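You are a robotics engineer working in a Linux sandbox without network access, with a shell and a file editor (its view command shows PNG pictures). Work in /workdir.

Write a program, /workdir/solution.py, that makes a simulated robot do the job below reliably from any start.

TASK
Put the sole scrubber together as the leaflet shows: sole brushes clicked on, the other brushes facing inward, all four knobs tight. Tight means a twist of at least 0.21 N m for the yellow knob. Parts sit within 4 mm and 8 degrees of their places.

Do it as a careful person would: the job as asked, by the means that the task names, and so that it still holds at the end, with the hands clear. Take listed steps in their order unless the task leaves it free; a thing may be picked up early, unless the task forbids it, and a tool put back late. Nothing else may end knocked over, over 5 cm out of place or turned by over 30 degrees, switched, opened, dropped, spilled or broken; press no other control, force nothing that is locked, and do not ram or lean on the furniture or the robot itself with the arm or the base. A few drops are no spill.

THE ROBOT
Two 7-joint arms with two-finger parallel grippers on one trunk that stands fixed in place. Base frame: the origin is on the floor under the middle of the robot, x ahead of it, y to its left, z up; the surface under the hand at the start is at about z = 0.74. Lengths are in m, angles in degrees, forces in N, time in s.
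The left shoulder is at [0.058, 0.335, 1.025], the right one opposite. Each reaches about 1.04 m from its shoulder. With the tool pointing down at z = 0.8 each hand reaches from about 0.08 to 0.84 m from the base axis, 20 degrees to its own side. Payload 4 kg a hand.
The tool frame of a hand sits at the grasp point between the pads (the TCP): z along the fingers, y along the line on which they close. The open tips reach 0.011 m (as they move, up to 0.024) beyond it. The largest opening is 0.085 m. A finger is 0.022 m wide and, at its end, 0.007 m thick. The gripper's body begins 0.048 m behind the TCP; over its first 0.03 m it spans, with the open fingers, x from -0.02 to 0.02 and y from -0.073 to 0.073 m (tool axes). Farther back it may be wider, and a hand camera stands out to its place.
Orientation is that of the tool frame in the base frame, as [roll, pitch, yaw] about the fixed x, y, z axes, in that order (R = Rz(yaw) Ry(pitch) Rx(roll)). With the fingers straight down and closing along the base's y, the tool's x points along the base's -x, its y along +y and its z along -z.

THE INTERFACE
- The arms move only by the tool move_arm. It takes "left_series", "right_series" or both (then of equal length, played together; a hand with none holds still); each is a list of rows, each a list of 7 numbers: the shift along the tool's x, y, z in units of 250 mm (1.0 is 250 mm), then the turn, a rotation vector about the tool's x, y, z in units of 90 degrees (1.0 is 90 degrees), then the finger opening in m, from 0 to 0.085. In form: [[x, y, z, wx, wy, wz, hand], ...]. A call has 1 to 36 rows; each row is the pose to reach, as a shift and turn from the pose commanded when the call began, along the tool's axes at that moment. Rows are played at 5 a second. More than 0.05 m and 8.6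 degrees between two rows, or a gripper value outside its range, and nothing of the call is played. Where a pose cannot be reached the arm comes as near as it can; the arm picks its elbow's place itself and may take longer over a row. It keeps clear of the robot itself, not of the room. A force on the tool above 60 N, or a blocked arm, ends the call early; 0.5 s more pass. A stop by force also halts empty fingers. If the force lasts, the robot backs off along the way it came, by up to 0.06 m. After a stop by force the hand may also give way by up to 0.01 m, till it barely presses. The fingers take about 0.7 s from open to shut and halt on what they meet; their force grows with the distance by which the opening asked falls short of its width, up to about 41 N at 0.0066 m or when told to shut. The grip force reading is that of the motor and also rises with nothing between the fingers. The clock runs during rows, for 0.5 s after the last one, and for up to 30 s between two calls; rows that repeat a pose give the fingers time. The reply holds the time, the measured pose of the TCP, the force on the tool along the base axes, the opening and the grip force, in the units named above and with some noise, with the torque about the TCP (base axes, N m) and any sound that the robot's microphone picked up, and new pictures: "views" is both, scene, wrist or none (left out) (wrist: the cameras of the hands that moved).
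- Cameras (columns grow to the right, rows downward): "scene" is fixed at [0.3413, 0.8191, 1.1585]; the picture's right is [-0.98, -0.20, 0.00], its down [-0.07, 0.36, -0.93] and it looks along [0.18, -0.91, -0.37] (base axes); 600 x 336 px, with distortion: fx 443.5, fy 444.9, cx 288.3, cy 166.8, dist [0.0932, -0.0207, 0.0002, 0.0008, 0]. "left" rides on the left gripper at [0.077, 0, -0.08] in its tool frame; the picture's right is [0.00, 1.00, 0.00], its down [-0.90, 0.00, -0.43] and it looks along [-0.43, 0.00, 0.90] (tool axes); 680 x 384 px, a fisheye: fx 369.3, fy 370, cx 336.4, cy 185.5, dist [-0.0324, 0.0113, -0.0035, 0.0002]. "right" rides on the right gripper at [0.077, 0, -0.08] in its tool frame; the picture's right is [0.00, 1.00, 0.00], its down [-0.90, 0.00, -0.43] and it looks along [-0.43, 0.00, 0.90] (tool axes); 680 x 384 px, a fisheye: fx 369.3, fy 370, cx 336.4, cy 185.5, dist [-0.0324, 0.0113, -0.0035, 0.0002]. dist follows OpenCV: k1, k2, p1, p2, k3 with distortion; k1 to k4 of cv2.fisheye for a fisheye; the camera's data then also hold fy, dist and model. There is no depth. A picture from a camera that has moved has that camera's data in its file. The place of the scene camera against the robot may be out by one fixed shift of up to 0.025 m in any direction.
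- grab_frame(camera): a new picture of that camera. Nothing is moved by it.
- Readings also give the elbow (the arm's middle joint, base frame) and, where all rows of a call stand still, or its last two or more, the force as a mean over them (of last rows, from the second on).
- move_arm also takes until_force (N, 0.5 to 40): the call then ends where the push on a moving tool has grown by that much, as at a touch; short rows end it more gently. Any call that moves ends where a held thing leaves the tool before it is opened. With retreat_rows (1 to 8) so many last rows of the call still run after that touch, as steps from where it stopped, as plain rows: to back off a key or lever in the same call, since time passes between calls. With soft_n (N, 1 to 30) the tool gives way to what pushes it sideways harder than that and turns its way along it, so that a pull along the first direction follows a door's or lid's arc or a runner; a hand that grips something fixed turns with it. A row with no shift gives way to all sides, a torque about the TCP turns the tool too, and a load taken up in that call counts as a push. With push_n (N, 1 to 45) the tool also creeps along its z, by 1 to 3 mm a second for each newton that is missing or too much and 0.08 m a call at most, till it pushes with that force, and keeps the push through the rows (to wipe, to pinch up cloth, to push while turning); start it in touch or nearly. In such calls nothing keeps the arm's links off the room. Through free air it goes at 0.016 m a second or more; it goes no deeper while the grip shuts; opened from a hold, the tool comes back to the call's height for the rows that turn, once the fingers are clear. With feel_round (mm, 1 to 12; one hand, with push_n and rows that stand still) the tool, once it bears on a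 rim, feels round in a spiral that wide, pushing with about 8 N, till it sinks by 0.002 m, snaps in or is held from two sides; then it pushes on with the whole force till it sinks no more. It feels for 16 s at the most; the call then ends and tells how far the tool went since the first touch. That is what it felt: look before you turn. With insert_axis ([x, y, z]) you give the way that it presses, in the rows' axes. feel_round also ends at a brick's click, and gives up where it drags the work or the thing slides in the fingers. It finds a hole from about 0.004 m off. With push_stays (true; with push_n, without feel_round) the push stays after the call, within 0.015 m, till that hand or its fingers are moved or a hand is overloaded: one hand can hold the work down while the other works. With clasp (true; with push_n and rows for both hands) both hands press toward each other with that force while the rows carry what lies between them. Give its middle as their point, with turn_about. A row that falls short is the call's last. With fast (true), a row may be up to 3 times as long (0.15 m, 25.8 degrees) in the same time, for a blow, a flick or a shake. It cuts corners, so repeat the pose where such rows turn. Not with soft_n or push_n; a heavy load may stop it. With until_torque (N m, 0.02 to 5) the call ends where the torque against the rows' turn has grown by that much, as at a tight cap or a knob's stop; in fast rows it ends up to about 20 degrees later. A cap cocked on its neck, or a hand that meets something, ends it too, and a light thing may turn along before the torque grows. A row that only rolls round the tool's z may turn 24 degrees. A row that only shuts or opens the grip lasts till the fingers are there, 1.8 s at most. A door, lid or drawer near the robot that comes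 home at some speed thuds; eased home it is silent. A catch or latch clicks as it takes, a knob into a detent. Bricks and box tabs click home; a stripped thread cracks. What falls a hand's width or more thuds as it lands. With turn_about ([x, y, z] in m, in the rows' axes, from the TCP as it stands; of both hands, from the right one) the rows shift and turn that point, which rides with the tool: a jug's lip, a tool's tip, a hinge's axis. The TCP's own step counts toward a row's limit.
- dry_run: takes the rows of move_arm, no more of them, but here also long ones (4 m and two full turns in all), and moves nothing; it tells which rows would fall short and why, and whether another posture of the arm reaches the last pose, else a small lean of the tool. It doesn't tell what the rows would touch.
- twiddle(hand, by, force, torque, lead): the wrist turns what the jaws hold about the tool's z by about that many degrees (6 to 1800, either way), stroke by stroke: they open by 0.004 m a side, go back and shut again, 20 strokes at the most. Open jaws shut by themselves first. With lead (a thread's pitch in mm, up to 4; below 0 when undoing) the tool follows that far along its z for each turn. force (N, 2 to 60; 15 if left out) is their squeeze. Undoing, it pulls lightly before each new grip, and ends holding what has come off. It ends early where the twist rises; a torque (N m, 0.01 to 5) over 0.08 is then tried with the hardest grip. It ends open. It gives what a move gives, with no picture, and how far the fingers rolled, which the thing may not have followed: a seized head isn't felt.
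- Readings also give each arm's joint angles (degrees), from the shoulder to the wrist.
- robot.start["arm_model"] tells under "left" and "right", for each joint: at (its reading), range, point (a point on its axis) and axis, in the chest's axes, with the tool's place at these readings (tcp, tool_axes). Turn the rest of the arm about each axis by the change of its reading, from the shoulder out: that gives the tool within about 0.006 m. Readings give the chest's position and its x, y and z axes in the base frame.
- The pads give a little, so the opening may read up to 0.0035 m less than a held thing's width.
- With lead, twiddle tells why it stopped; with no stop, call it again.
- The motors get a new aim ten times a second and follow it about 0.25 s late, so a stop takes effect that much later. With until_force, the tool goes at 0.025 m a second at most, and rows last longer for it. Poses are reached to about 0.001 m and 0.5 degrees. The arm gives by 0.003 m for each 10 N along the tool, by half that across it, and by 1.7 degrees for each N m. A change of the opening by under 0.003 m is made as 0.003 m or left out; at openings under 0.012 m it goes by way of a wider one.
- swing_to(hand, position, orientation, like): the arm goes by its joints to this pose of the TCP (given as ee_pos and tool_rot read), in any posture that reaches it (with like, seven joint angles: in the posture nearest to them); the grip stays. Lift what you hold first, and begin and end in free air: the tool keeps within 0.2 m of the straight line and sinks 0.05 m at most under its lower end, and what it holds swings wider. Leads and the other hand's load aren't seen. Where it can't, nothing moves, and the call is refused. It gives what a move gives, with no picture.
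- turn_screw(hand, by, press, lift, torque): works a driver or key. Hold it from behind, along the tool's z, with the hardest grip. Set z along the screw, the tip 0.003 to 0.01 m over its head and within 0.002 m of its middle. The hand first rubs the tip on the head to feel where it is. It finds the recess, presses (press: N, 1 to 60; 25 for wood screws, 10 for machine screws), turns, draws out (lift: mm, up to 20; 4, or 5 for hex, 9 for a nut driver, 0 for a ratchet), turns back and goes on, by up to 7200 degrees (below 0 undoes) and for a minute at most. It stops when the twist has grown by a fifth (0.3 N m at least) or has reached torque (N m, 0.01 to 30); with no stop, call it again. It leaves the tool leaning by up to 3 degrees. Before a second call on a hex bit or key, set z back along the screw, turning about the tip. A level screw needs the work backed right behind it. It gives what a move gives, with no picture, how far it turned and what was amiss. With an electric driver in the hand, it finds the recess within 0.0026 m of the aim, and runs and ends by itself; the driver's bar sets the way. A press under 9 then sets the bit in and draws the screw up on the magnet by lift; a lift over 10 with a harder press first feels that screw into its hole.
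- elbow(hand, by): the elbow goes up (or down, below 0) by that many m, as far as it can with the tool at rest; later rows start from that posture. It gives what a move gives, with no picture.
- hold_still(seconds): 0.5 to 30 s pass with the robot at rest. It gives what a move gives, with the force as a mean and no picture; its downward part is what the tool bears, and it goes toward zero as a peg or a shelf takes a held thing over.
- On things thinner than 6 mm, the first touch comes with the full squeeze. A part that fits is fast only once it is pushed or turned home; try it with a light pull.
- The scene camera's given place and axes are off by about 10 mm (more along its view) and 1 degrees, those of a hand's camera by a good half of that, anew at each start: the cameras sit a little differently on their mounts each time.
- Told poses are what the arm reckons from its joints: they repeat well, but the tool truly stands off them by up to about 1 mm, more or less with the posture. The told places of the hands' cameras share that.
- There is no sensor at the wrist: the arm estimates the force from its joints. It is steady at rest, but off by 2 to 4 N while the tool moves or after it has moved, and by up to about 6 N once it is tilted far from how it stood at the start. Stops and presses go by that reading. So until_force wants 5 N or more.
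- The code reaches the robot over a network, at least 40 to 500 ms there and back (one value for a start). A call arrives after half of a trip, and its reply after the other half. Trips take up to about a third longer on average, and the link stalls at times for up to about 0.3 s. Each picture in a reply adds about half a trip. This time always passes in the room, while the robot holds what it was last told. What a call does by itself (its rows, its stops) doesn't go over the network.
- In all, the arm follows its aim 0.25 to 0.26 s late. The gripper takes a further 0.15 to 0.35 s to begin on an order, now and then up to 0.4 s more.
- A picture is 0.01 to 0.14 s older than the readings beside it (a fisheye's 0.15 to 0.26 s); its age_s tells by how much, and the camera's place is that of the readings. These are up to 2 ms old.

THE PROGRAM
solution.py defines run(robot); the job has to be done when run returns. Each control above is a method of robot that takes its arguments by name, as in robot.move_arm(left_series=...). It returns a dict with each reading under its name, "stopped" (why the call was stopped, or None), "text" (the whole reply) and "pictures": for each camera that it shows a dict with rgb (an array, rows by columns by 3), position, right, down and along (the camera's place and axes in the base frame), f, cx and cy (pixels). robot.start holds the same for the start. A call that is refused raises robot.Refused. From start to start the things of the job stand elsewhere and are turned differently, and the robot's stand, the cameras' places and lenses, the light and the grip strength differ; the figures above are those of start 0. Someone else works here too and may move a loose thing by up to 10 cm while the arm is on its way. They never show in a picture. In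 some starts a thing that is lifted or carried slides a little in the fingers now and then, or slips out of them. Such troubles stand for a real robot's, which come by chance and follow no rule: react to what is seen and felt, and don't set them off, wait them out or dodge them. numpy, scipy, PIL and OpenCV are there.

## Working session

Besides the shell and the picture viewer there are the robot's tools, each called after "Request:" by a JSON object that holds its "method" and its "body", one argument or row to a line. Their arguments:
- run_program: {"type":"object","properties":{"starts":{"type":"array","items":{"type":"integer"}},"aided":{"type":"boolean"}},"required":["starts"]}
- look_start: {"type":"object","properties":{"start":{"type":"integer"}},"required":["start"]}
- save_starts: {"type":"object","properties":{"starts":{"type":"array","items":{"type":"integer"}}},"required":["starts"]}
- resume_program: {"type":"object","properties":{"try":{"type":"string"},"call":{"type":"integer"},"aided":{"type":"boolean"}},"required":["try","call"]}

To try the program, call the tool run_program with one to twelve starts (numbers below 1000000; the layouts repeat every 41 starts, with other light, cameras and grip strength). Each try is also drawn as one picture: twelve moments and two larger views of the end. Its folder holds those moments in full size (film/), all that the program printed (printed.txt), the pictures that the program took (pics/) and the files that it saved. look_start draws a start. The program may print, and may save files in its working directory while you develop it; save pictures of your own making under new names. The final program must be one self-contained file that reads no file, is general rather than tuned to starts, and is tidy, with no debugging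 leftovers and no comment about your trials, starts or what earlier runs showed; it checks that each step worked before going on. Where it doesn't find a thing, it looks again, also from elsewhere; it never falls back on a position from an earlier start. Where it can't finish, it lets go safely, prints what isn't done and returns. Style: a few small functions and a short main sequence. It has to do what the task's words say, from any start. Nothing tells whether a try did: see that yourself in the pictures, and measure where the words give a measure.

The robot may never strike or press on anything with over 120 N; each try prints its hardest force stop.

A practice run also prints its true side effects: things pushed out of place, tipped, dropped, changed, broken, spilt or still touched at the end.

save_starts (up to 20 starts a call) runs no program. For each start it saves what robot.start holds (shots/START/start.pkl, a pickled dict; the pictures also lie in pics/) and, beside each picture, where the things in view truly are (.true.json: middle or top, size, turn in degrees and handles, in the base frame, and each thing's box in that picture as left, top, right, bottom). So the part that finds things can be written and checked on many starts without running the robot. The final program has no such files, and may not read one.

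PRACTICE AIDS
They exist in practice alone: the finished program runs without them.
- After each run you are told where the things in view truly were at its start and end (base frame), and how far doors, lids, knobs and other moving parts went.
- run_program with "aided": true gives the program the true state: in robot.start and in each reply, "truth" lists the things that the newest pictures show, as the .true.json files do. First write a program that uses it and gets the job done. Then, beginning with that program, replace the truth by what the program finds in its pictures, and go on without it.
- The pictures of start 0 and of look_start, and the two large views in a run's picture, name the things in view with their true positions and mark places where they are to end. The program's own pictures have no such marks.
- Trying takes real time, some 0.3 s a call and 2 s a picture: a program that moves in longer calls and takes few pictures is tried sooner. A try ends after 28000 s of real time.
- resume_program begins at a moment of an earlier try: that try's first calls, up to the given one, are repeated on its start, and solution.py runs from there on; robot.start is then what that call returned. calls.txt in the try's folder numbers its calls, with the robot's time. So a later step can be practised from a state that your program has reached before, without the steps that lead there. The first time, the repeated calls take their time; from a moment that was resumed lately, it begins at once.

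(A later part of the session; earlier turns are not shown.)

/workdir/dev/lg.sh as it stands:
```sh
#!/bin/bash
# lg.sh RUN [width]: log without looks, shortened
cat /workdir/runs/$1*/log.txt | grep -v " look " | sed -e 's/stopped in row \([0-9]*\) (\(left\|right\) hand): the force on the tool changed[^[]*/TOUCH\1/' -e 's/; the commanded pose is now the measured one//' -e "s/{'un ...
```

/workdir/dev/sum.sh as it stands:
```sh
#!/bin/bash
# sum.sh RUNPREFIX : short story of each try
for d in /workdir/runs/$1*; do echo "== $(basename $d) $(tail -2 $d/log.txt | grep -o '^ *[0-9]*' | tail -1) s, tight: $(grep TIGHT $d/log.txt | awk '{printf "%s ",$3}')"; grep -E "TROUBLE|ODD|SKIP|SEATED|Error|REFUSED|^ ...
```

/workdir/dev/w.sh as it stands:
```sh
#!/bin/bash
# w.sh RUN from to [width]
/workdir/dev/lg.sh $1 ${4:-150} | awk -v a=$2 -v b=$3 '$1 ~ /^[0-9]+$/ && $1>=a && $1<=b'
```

Request:
{"method": "run_program", "body": {
  "starts": [20,22,25,26,27,28],
  "aided": true
}}

```text
start 20: the program ran to its end; ended at 1604 s after 587 calls; force stops 0; side effects: none; picture: runs/036_start20/film.png
truly, at the start (base frame, m): scrubber base middle [0.605, -0.021, 0.792], turned -91.0 degrees; red toe brush middle [0.504, 0.215, 0.786], turned -90.0 degrees; blue side brush middle [0.501, -0.182, 0.76], turned 90.0 degrees; blue side brush middle [0.594, -0.354, 0.76], turned 153.0 degrees; spacer sleeve middle [0.413, 0.231, 0.759], turned -34.0 degrees; spacer sleeve middle [0.41, 0.29, 0.759], turned 110.0 degrees; spacer sleeve middle [0.439, -0.097, 0.759], turned 77.0 degrees; spacer sleeve middle [0.56, -0.247, 0.759], turned 14.0 degrees; black sole brush middle [0.623, 0.144, 0.758], turned -97.0 degrees; cream sole brush middle [0.663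, 0.272, 0.758], turned -78.0 degrees; black sole brush middle [0.64, 0.201, 0.758], turned -92.0 degrees; yellow knob middle [0.435, 0.002, 0.75], turned -32.0 degrees; yellow knob middle [0.386, 0.073, 0.75], turned 50.0 degrees; yellow knob middle [0.461, -0.325, 0.75], turned 69.0 degrees; yellow knob middle [0.456, -0.259, 0.75], turned -107.0 degrees; lace spool middle [0.535, -0.49, 0.752], turned 90.0 degrees
truly, at the end (base frame, m): scrubber base middle [0.605, -0.021, 0.792], turned -91.0 degrees; red toe brush middle [0.619, 0.233, 0.756], turned 0.0 degrees; blue side brush middle [0.501, -0.182, 0.76], turned 90.0 degrees; blue side brush middle [0.594, -0.354, 0.76], turned 153.0 degrees; spacer sleeve middle [0.39, 0.181, 0.759], turned -4.0 degrees; spacer sleeve middle [0.427, 0.062, 0.759], turned 96.0 degrees; spacer sleeve middle [0.439, -0.097, 0.759], turned 77.0 degrees; spacer sleeve middle [0.56, -0.247, 0.759], turned 14.0 degrees; black sole brush middle [0.622, 0.142, 0.758], turned -94.0 degrees; cream sole brush middle [0.593, -0.021, 0.772], turned -91.0 degrees; black sole brush middle [0.622, 0.171, 0.758], turned -95.0 degrees; yellow knob middle [0.426, -0.017, 0.75], turned 90.0 degrees; yellow knob middle [0.646, -0.197, 0.75], turned -90.0 degrees; yellow knob middle [0.461, -0.325, 0.75], turned 69.0 degrees; yellow knob middle [0.456, -0.259, 0.75], turned -107.0 degrees; short white post middle [0.515, -0.56, 0.764], turned 90.0 degrees
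truly, parts that move: brown carton right bottom flap turns from 90 (shut) to 0 (open) degrees: -0 at the start, -0 to -0 on the way, -0 at the end; brown carton back bottom flap turns from 90 (shut) to 0 (open) degrees: 0 at the start, 0 to 0 on the way, 0 at the end
the black sole brush slipped out of the fingers
the toe brush slipped out of the fingers
the sleeve is not where it was
there is no room to put the toe brush down
there is no way to bring a black sole brush to its place
the sleeve slipped out of the fingers
Not done: black sole brush, black sole brush, toe brush, sleeve, sleeve, sleeve, sleeve, side brush, side brush, knob, knob, knob, knob

start 22: the program ran to its end; ended at 923 s after 368 calls; force stops 0; side effects: none; picture: runs/036_start22/film.png
truly, at the start (base frame, m): scrubber base middle [0.578, -0.07, 0.792], turned -90.0 degrees; red toe brush middle [0.504, 0.165, 0.786], turned -90.0 degrees; blue side brush middle [0.626, -0.255, 0.76], turned -113.0 degrees; blue side brush middle [0.523, -0.4, 0.76], turned -141.0 degrees; spacer sleeve middle [0.39, 0.019, 0.759], turned -1.0 degrees; spacer sleeve middle [0.401, 0.246, 0.759], turned -115.0 degrees; spacer sleeve middle [0.53, 0.074, 0.759], turned 100.0 degrees; spacer sleeve middle [0.37, -0.366, 0.759], turned -2.0 degrees; black sole brush middle [0.634, 0.082, 0.758], turned -95.0 degrees; cream sole brush middle [0.635, 0.234, 0.758], turned -91.0 degrees; black sole brush middle [0.663, 0.183, 0.758], turned -91.0 degrees; yellow knob middle [0.404, 0.139, 0.75], turned 139.0 degrees; yellow knob middle [0.395, -0.06, 0.75], turned -133.0 degrees; yellow knob middle [0.434, -0.264, 0.75], turned 58.0 degrees; yellow knob middle [0.73, -0.163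, 0.75], turned -88.0 degrees; red tape gun middle [0.547, 0.374, 0.769], turned 10.0 degrees
truly, at the end (base frame, m): scrubber base middle [0.578, -0.07, 0.792], turned -90.0 degrees; red toe brush middle [0.662, -0.071, 0.8], turned -90.0 degrees; blue side brush middle [0.566, -0.15, 0.813], turned 90.0 degrees; blue side brush middle [0.566, 0.01, 0.813], turned -90.0 degrees; spacer sleeve middle [0.515, 0.024, 0.773], turned -90.0 degrees; spacer sleeve middle [0.619, 0.024, 0.773], turned 156.0 degrees; spacer sleeve middle [0.515, -0.164, 0.774], turned -52.0 degrees; spacer sleeve middle [0.619, -0.164, 0.774], turned -61.0 degrees; black sole brush middle [0.566, -0.117, 0.772], turned 90.0 degrees; cream sole brush middle [0.566, -0.07, 0.772], turned -90.0 degrees; black sole brush middle [0.566, -0.023, 0.772], turned -90.0 degrees; yellow knob middle [0.514, 0.024, 0.85], turned 1.0 degrees; yellow knob middle [0.618, -0.164, 0.85], turned 5.0 degrees; yellow knob middle [0.514, -0.164, 0.85], turned -180.0 degrees; yellow knob middle [0.618, 0.024, 0.85], turned 120.0 degrees; brown carton right bottom flap middle [0.458, 0.57, 0.744], turned to -0.0 degrees (shut 90.0, open 0.0)
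truly, parts that move: brown carton right bottom flap turns from 90 (shut) to 0 (open) degrees: -0 at the start, -0 to -0 on the way, -0 at the end; brown carton back bottom flap turns from 90 (shut) to 0 (open) degrees: 0 at the start, 0 to 0 on the way, 0 at the end; brown carton back wall turns from 90 (shut) to 0 (open) degrees: 178 at the start, 178 to 178 on the way, 178 at the end
The scrubber is together.

start 25: the program ran to its end; ended at 1483 s after 549 calls; force stops 0; side effects: sc knob3 on the floor; picture: runs/036_start25/film.png
truly, at the start (base frame, m): scrubber base middle [0.622, -0.014, 0.792], turned -87.0 degrees; red toe brush middle [0.554, 0.215, 0.786], turned -90.0 degrees; blue side brush middle [0.722, -0.196, 0.76], turned -75.0 degrees; blue side brush middle [0.652, -0.307, 0.76], turned -69.0 degrees; spacer sleeve middle [0.429, 0.227, 0.759], turned 84.0 degrees; spacer sleeve middle [0.439, -0.105, 0.759], turned 59.0 degrees; spacer sleeve middle [0.584, -0.168, 0.759], turned 154.0 degrees; spacer sleeve middle [0.473, 0.032, 0.759], turned -111.0 degrees; black sole brush middle [0.726, 0.142, 0.758], turned -91.0 degrees; cream sole brush middle [0.67, 0.278, 0.758], turned 97.0 degrees; black sole brush middle [0.728, 0.207, 0.758], turned -90.0 degrees; yellow knob middle [0.441, 0.124, 0.75], turned -55.0 degrees; yellow knob middle [0.481, 0.198, 0.75], turned -37.0 degrees; yellow knob middle [0.504, -0.24, 0.75], turned 167.0 degrees; yellow knob middle [0.443, -0.294, 0.75], turned 173.0 degrees; red tape gun middle [0.597, 0.424, 0.769], turned 10.0 degrees
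truly, at the end (base frame, m): scrubber base middle [0.621, -0.015, 0.792], turned -87.0 degrees; red toe brush middle [0.705, -0.01, 0.8], turned -87.0 degrees; blue side brush middle [0.606, 0.064, 0.813], turned -87.0 degrees; blue side brush middle [0.613, -0.095, 0.813], turned 93.0 degrees; spacer sleeve middle [0.657, 0.081, 0.773], turned -4.0 degrees; spacer sleeve middle [0.553, 0.077, 0.773], turned 93.0 degrees; spacer sleeve middle [0.666, -0.107, 0.773], turned 127.0 degrees; spacer sleeve middle [0.562, -0.112, 0.774], turned -136.0 degrees; black sole brush middle [0.612, -0.062, 0.772], turned -87.0 degrees; cream sole brush middle [0.609, -0.015, 0.772], turned 93.0 degrees; black sole brush middle [0.607, 0.031, 0.772], turned -87.0 degrees; yellow knob middle [0.562, -0.112, 0.85], turned -177.0 degrees; yellow knob middle [0.553, 0.076, 0.85], turned -57.0 degrees; yellow knob middle [0.666, -0.107, 0.85], turned 123.0 degrees; short white post middle [0.565, -0.56, 0.764], turned 90.0 degrees; brown carton right bottom flap middle [0.508, 0.62, 0.744], turned to -0.0 degrees (shut 90.0, open 0.0)
truly, parts that move: brown carton right bottom flap turns from 90 (shut) to 0 (open) degrees: -0 at the start, -0 to -0 on the way, -0 at the end
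the side brush slipped out of the fingers
the side brush slipped out of the fingers
the knob is not where it was
the knob slipped out of the fingers
a knob is not in sight
a knob is not in sight
Not done: knob

start 26: the program ran to its end; ended at 754 s after 390 calls; force stops 0; side effects: none; picture: runs/036_start26/film.png
truly, at the start (base frame, m): scrubber base middle [0.68, -0.013, 0.792], turned -87.0 degrees; red toe brush middle [0.554, 0.215, 0.786], turned -90.0 degrees; blue side brush middle [0.648, -0.183, 0.76], turned 94.0 degrees; blue side brush middle [0.735, -0.343, 0.76], turned 4.0 degrees; spacer sleeve middle [0.503, 0.15, 0.759], turned -38.0 degrees; spacer sleeve middle [0.426, 0.293, 0.759], turned -59.0 degrees; spacer sleeve middle [0.486, 0.097, 0.759], turned -77.0 degrees; spacer sleeve middle [0.5, -0.242, 0.759], turned -77.0 degrees; black sole brush middle [0.696, 0.15, 0.758], turned -88.0 degrees; cream sole brush middle [0.727, 0.288, 0.758], turned -83.0 degrees; black sole brush middle [0.699, 0.207, 0.758], turned -82.0 degrees; yellow knob middle [0.469, 0.041, 0.75], turned 76.0 degrees; yellow knob middle [0.448, 0.24, 0.75], turned -13.0 degrees; yellow knob middle [0.466, -0.044, 0.75], turned 57.0 degrees; yellow knob middle [0.511, -0.152, 0.75], turned -36.0 degrees; red tape gun middle [0.597, 0.424, 0.769], turned 10.0 degrees
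truly, at the end (base frame, m): scrubber base middle [0.667, -0.015, 0.792], turned -87.0 degrees; red toe brush middle [0.75, -0.011, 0.8], turned -87.0 degrees; blue side brush middle [0.652, 0.065, 0.813], turned -87.0 degrees; blue side brush middle [0.659, -0.095, 0.813], turned 93.0 degrees; spacer sleeve middle [0.702, 0.081, 0.773], turned -125.0 degrees; spacer sleeve middle [0.711, -0.107, 0.774], turned -116.0 degrees; spacer sleeve middle [0.598, 0.077, 0.773], turned -75.0 degrees; spacer sleeve middle [0.608, -0.111, 0.773], turned -103.0 degrees; black sole brush middle [0.657, -0.062, 0.772], turned -87.0 degrees; cream sole brush middle [0.655, -0.015, 0.772], turned -87.0 degrees; black sole brush middle [0.653, 0.032, 0.772], turned -87.0 degrees; yellow knob middle [0.608, -0.112, 0.85], turned -117.0 degrees; yellow knob middle [0.702, 0.081, 0.85], turned -58.0 degrees; yellow knob middle [0.599, 0.076, 0.85], turned 3.0 degrees; yellow knob middle [0.712, -0.106, 0.85], turned -117.0 degrees; brown carton right bottom flap middle [0.508, 0.62, 0.744], turned to -0.0 degrees (shut 90.0, open 0.0)
truly, parts that move: brown carton right bottom flap turns from 90 (shut) to 0 (open) degrees: -0 at the start, -0 to -0 on the way, -0 at the end
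The scrubber is together.

start 27: the program ran to its end; ended at 1217 s after 545 calls; force stops 0; side effects: none; picture: runs/036_start27/film.png
truly, at the start (base frame, m): scrubber base middle [0.697, 0.017, 0.792], turned -95.0 degrees; red toe brush middle [0.534, 0.204, 0.756], turned 41.0 degrees; blue side brush middle [0.769, -0.169, 0.76], turned 71.0 degrees; blue side brush middle [0.703, -0.3, 0.76], turned -128.0 degrees; spacer sleeve middle [0.48, 0.034, 0.759], turned 132.0 degrees; spacer sleeve middle [0.548, -0.163, 0.759], turned 90.0 degrees; spacer sleeve middle [0.523, -0.014, 0.759], turned 93.0 degrees; spacer sleeve middle [0.647, -0.153, 0.759], turned 161.0 degrees; black sole brush middle [0.743, 0.182, 0.758], turned -91.0 degrees; cream sole brush middle [0.631, 0.352, 0.758], turned -94.0 degrees; black sole brush middle [0.8, 0.283, 0.758], turned -92.0 degrees; yellow knob middle [0.671, 0.233, 0.75], turned -85.0 degrees; yellow knob middle [0.491, 0.327, 0.75], turned -51.0 degrees; yellow knob middle [0.496, -0.193, 0.75], turned 9.0 degrees; yellow knob middle [0.593, -0.265, 0.75], turned 177.0 degrees; red tape gun middle [0.647, 0.474, 0.769], turned 10.0 degrees
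truly, at the end (base frame, m): scrubber base middle [0.666, 0.02, 0.792], turned -95.0 degrees; red toe brush middle [0.748, 0.012, 0.8], turned -95.0 degrees; blue side brush middle [0.659, 0.1, 0.813], turned -95.0 degrees; blue side brush middle [0.648, -0.059, 0.813], turned 85.0 degrees; spacer sleeve middle [0.594, -0.069, 0.774], turned 98.0 degrees; spacer sleeve middle [0.698, -0.077, 0.773], turned -6.0 degrees; spacer sleeve middle [0.609, 0.119, 0.773], turned -1.0 degrees; spacer sleeve middle [0.713, 0.111, 0.773], turned 124.0 degrees; black sole brush middle [0.65, -0.026, 0.772], turned -95.0 degrees; cream sole brush middle [0.654, 0.021, 0.772], turned -95.0 degrees; black sole brush middle [0.657, 0.068, 0.772], turned -95.0 degrees; yellow knob middle [0.609, 0.119, 0.85], turned 175.0 degrees; yellow knob middle [0.713, 0.11, 0.85], turned -125.0 degrees; yellow knob middle [0.698, -0.077, 0.85], turned -65.0 degrees; yellow knob middle [0.594, -0.069, 0.85], turned 115.0 degrees; short white post middle [0.615, -0.51, 0.764], turned 90.0 degrees
truly, parts that move: brown carton right bottom flap turns from 90 (shut) to 0 (open) degrees: -0 at the start, -0 to -0 on the way, -0 at the end; brown carton back bottom flap turns from 90 (shut) to 0 (open) degrees: 0 at the start, 0 to 0 on the way, 0 at the end
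the fingers did not close on the toe brush as they should
the fingers did not close on the toe brush as they should
The scrubber is together.

start 28: the program ran to its end; ended at 743 s after 357 calls; force stops 0; side effects: none; picture: runs/036_start28/film.png
truly, at the start (base frame, m): scrubber base middle [0.576, 0.032, 0.792], turned -86.0 degrees; red toe brush middle [0.504, 0.265, 0.786], turned -90.0 degrees; blue side brush middle [0.605, -0.15, 0.76], turned -92.0 degrees; blue side brush middle [0.797, -0.218, 0.76], turned -90.0 degrees; spacer sleeve middle [0.414, 0.137, 0.759], turned -156.0 degrees; spacer sleeve middle [0.373, 0.21, 0.759], turned -12.0 degrees; spacer sleeve middle [0.416, 0.085, 0.759], turned 29.0 degrees; spacer sleeve middle [0.434, -0.118, 0.759], turned 140.0 degrees; black sole brush middle [0.655, 0.185, 0.758], turned -90.0 degrees; cream sole brush middle [0.689, 0.321, 0.758], turned -93.0 degrees; black sole brush middle [0.663, 0.267, 0.758], turned -86.0 degrees; yellow knob middle [0.427, 0.206, 0.75], turned -8.0 degrees; yellow knob middle [0.432, 0.311, 0.75], turned -179.0 degrees; yellow knob middle [0.412, -0.199, 0.75], turned -34.0 degrees; yellow knob middle [0.405, 0.031, 0.75], turned 115.0 degrees; red tape gun middle [0.547, 0.474, 0.769], turned 10.0 degrees
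truly, at the end (base frame, m): scrubber base middle [0.576, 0.031, 0.792], turned -86.0 degrees; red toe brush middle [0.656, 0.035, 0.8], turned -86.0 degrees; blue side brush middle [0.558, 0.11, 0.813], turned -86.0 degrees; blue side brush middle [0.568, -0.049, 0.813], turned 94.0 degrees; spacer sleeve middle [0.506, 0.121, 0.773], turned 91.0 degrees; spacer sleeve middle [0.518, -0.067, 0.774], turned -37.0 degrees; spacer sleeve middle [0.622, -0.06, 0.774], turned 56.0 degrees; spacer sleeve middle [0.61, 0.128, 0.773], turned 56.0 degrees; black sole brush middle [0.567, -0.016, 0.772], turned -86.0 degrees; cream sole brush middle [0.564, 0.031, 0.772], turned -86.0 degrees; black sole brush middle [0.561, 0.078, 0.772], turned -86.0 degrees; yellow knob middle [0.506, 0.121, 0.85], turned -116.0 degrees; yellow knob middle [0.622, -0.06, 0.85], turned 123.0 degrees; yellow knob middle [0.61, 0.128, 0.85], turned 2.0 degrees; yellow knob middle [0.518, -0.066, 0.85], turned 4.0 degrees; short white post middle [0.515, -0.51, 0.764], turned 90.0 degrees
The scrubber is together.
```

```bash
cd /workdir; dev/sum.sh 036 130
```

```text
== 036_start20   1603 s, tight: 
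 144 heard: thud']
 144 TROUBLE the black sole brush slipped out of the fingers
 245 relocate toe brush base
 329 relocate toe brush base
 372 relocate toe brush base
 388 TROUBLE the toe brush slipped out of the fingers
 ODD red toe brush [0.619, 0.233, 0.756] yaw 0.0 tilt 90
 540 relocate knob base
 586 relocate knob base
 619 relocate sleeve base
 666 relocate sleeve base
 683 CHECK sleeve moved 0.0 56.9,-39.6,0.5 y0 t0 m0.00/12 AGAINST
 683 TROUBLE the sleeve is not where it was
 ODD red toe brush [0.619, 0.233, 0.756] yaw 0.0 tilt 90
 843 relocate toe brush base
 843 TROUBLE there is no room to put the toe brush down
 ODD red toe brush [0.619, 0.233, 0.756] yaw 0.0 tilt 90
 1021 relocate knob base
 1073 relocate sleeve base
 1120 relocate sleeve base
 1156 relocate sleeve base
 1192 relocate sleeve base
 1228 relocate sleeve base
 1264 TROUBLE there is no way to bring a black sole brush to its place
 ODD red toe brush [0.619, 0.233, 0.756] yaw 0.0 tilt 90
 1420 relocate sleeve base
 1470 relocate sleeve base
 1506 relocate sleeve base
 1543 relocate sleeve base
 1579 relocate sleeve base
 1595 TROUBLE the sleeve slipped out of the fingers
== 036_start22    923 s, tight: 
 344 SEATED toe brush miss 1.2 -1.8,0.3,0.5 y0 t0 m0.91/119
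 600 SEATED side brush miss 3.1 -0.2,-0.5,-0.0 y0 t1 m0.76/183
 664 SEATED side brush miss 2.3 -0.0,-0.4,0.0 y0 t-0 m0.83/219
 826 OFF_POST
== 036_start25   1483 s, tight: 
 154 CHECK black sole brush moved 0.0 0.9,0.3,0.1 y0 t0 m0.34/50 AGAINST
 260 SEATED toe brush miss 0.7 -0.9,-0.9,0.5 y-1 t0 m0.71/103
 482 TROUBLE the side brush slipped out of the fingers
 669 SEATED side brush miss 2.7 0.2,-0.5,-0.0 y0 t0 m0.84/205
 688 heard: thud']
 688 TROUBLE the side brush slipped out of the fingers
 874 SEATED side brush miss 2.6 -1.3,1.0,0.0 y-0 t-1 m0.83/200
 1050 relocate knob base
 1067 CHECK knob moved 0.0 -69.1,-12.9,0.0 y3 t0 m0.00/50 AGAINST
 1067 TROUBLE the knob is not where it was
 1184 relocate knob base
 1227 #475 swing r [0.448, -0.0072, 0.9575] [180, 0, 90] w 0.0187 F [0, 0, 0] stopped (right hand): the held thing left the tool [
 1227 TROUBLE the knob slipped out of the fingers
 1229 heard: thud, thud']
 1334 TROUBLE a knob is not in sight
 1459 TROUBLE a knob is not in sight
== 036_start26    754 s, tight: 
 63 drag_base
 241 CHECK toe brush moved 0.0 -1.7,0.2,2.5 y-0 t-1 m0.24/122 AGAINST
 252 SEATED toe brush miss 2.4 -3.4,1.6,0.5 y-0 t0 m0.77/125
 463 SEATED side brush miss 2.9 -1.3,1.4,0.0 y-0 t-1 m0.79/179
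 465 relocate side brush base
 531 CHECK side brush moved 0.0 0.5,-0.4,-0.3 y0 t-1 m0.39/132 AGAINST
 548 SEATED side brush miss 2.4 -0.1,0.6,0.0 y-0 t-0 m0.80/221
== 036_start27   1217 s, tight: 
 ODD red toe brush [0.534, 0.204, 0.756] yaw 41.0 tilt 90
 96 drag_base
 243 TROUBLE the fingers did not close on the toe brush as they should
 ODD red toe brush [0.515, 0.208, 0.755] yaw 40.0 tilt 67
 412 TROUBLE the fingers did not close on the toe brush as they should
 ODD red toe brush [0.521, 0.201, 0.756] yaw 40.0 tilt 90
 582 hand_over left
 664 SEATED toe brush miss 7.1 0.2,5.6,0.5 y1 t2 m0.90/116
 893 SEATED side brush miss 2.0 0.9,0.5,-0.0 y-0 t-1 m0.82/181
 894 relocate side brush base
 917 REFUSED swing_to it found no way there; nothing moved
 1004 SEATED side brush miss 2.1 0.7,0.1,-0.0 y0 t0 m0.81/220
 1090 OFF_POST
== 036_start28    743 s, tight: 
 224 CHECK toe brush moved 0.0 -1.1,0.5,-1.1 y0 t-1 m0.40/90 AGAINST
 241 SEATED toe brush miss 7.3 -1.5,-1.1,0.4 y1 t-0 m0.40/123
 446 CHECK side brush moved 0.0 -0.7,0.2,0.5 y0 t0 m0.44/101 AGAINST
 464 SEATED side brush miss 3.5 0.3,-1.7,0.0 y-0 t0 m0.75/180
 512 SEATED side brush miss 2.1 -1.0,0.1,-0.0 y-0 t-1 m0.81/167
 656 OFF_POST
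 713 OFF_POST
```

```bash
cd /workdir && dev/w.sh 036_start25 1045 1068 | cut -c1-120 | head -8;  grep -A8 "^ *118. STOCK" runs/036_start25/log.txt | cut -c1-100; dev/w.sh 036_start25 1205 1232 | cut -c1-140; grep "look . pic" runs/036_start25/log.txt | awk '$1>=1100 && $1<=1300' | awk '{printf "%s:%s ",$1,$NF}'; echo; dev/w.sh 036_start25 478 482; dev/w.sh 036_start25 683 688; grep "look . pic" runs/036_start20/log.txt | awk '$1>=140 && $1<=245' | awk '{printf "%s:%s ",$1,$NF}'; dev/w.sh 036_start20 138 144;  dev/w.sh 036_start20 384 388;  dev/w.sh 036_start20 1590 1595
```

```text
 1047 #416 twidd r {'by': 120} [0.6659, -0.1072, 0.8678] [180, 0, -117] w 0.0428 F [-1, 0, 0] ['fingers rolled: 120.0', 
 1048 #417 r [0.6662, -0.1068, 0.879] [180, 0, -117] w 0.0428 F [0, 0, -1] 
 1050 #418 r [0.6662, -0.1064, 0.9517] [180, 0, -117] w 0.0428 F [-2, 0, 1] 
 1050 STATE 418 fill
 1050 fill_next_seat
 1050 relocate knob base
 1050 pick knob
 1063 #419 swing r [0.4427, -0.2947, 0.9517] [-180, 0, 110] w 0.0428 F [-1, 1, 1] 
  1184 STOCK 
        base [ 0.621 -0.015  0.792] -0.1,0.0,0.0 y-0 t0 m0.90/2174 
        holder [0.562 0.215 0.75 ] nan,nan,nan ynan tnan m0.00/0 
        knob [ 0.512 -0.282  0.75 ] 0.0,-0.4,0.0 y0 t0 m1.00/404
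  1184 STATE 463 stocked
  1184 STATE 463 fill
  1184 fill_next_seat
  1184 relocate knob base
  1184 pick knob
 1207 #467 r [0.5122, -0.2822, 0.8796] [-180, 0, -70] w 0.0408 F [-1, 1, -1] 
 1208 #468 r [0.5115, -0.2823, 0.8223] [180, 0, -70] w 0.0408 F [-2, 1, 0] 
 1208 CHECK knob moved 0.4 -0.5,-0.6,0.0 y-0 t0 m1.00/50 
 1210 #470 r [0.5115, -0.2822, 0.8064] [180, 0, -70] w 0.0408 F [-1, 0, 0] 
 1214 #471 r uf6 [0.5116, -0.2831, 0.7672] [180, 0, -70] w 0.0408 F [-1, 0, 0] 
 1215 #472 r [0.5118, -0.2831, 0.7675] [-180, 0, -70] w 0.0286 F [-1, 0, 0] 
 1217 #473 r [0.5117, -0.2828, 0.8848] [-180, 0, -70] w 0.0286 F [-1, 0, 0] 
 1219 #474 r [0.5113, -0.2832, 0.9578] [-180, 0, -70] w 0.0286 F [0, 0, -1] 
 1219 put_down right base
 1219 show right
 1227 #475 swing r [0.448, -0.0072, 0.9575] [180, 0, 90] w 0.0187 F [0, 0, 0] stopped (right hand): the held thing left the tool ['heard: th
 1227 TROUBLE the knob slipped out of the fingers
 1227 free_hands
 1227 STATE 475 stock
 1227 take_stock
 1229 #476 r [0.4481, -0.0074, 0.9576] [180, 0, 90] w 0.0853 F [0, 0, 0] ['heard: thud, thud']
1105:pic105 1116:pic106 1119:pic107 1125:pic108 1136:pic109 1148:pic110 1154:pic111 1157:pic112 1161:pic113 1170:pic114 1176:pic115 1180:pic116 1184:pic117 1204:pic118 1208:pic119 1236:pic120 1239:pic121 1245:pic122 1256:pic123 1267:pic124 1270:pic125 1276:pic126 1287:pic127 1299:pic128 
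 478 #210 r uf6 [0.6521, -0.3074, 0.7729] [180, 0, 21] w 0.0605 F [0, 0, -1] 
 480 #211 r [0.6523, -0.3075, 0.7733] [180, 0, 21] w 0.05 F [0, 0, 0] 
 482 #212 r [0.652, -0.3079, 0.8903] [180, 0, 21] w 0.0384 F [-1, 0, 0] stopped in row 6 (right hand): the held thing left the tool 
 482 TROUBLE the side brush slipped out of the fingers
 482 free_hands
 684 #282 r uf6 [0.6464, -0.2728, 0.7724] [180, 0, 0] w 0.0592 F [-1, 1, 0] 
 685 #283 r [0.6465, -0.2729, 0.7732] [-180, 0, 0] w 0.05 F [-1, 0, 0] 
 688 #284 r [0.6463, -0.2721, 0.8904] [-180, 0, 0] w 0.0384 F [0, 1, -1] stopped in row 6 (right hand): the held thing left the tool ['heard: thud']
 688 TROUBLE the side brush slipped out of the fingers
 688 free_hands
149:pic14 152:pic15 158:pic16 169:pic17 179:pic18 182:pic19 189:pic20 200:pic21 211:pic22 217:pic23 220:pic24 224:pic25 232:pic26 238:pic27 242:pic28 245:pic29  139 #49 l uf6 [0.6391, 0.2007, 0.7673] [180, 0, -2] w 0.0376 F [0, 1, 0] 
 140 #50 l [0.6393, 0.2007, 0.7677] [180, 0, -2] w 0.028 F [1, 2, 1] 
 142 #51 l [0.6393, 0.1999, 0.8841] [180, 0, -2] w 0.028 F [0, 4, 0] 
 144 #52 l [0.6395, 0.2002, 0.9585] [180, 0, -2] w 0.0156 F [3, 0, 0] stopped in row 4 (left hand): the held thing left the tool ['heard: thud']
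 144 TROUBLE the black sole brush slipped out of the fingers
 144 free_hands
 144 STATE 52 stock
 144 take_stock
 385 #141 l uf6 [0.6252, 0.2615, 0.8201] [180, 0, 1] w 0.044 F [0, 0, 3] 
 386 #142 l [0.6254, 0.2615, 0.8205] [180, 0, 1] w 0.032 F [0, 0, 4] 
 388 #143 l [0.6256, 0.2611, 0.9122] [180, 0, 1] w 0.02 F [-1, 0, 1] stopped in row 5 (left hand): the held thing left the tool 
 388 TROUBLE the toe brush slipped out of the fingers
 388 free_hands
 1592 #582 l uf6 [0.4267, 0.0621, 0.7849] [180, 0, -120] w 0.0292 F [-1, 0, 2] 
 1594 #583 l [0.4268, 0.062, 0.7852] [180, 0, -120] w 0.02 F [-1, 0, 2] 
 1595 #584 l [0.4267, 0.0621, 0.8617] [180, 0, -120] w 0.0084 F [-1, 2, 2] stopped in row 4 (left hand): the held thing left the tool 
 1595 TROUBLE the sleeve slipped out of the fingers
 1595 free_hands
```

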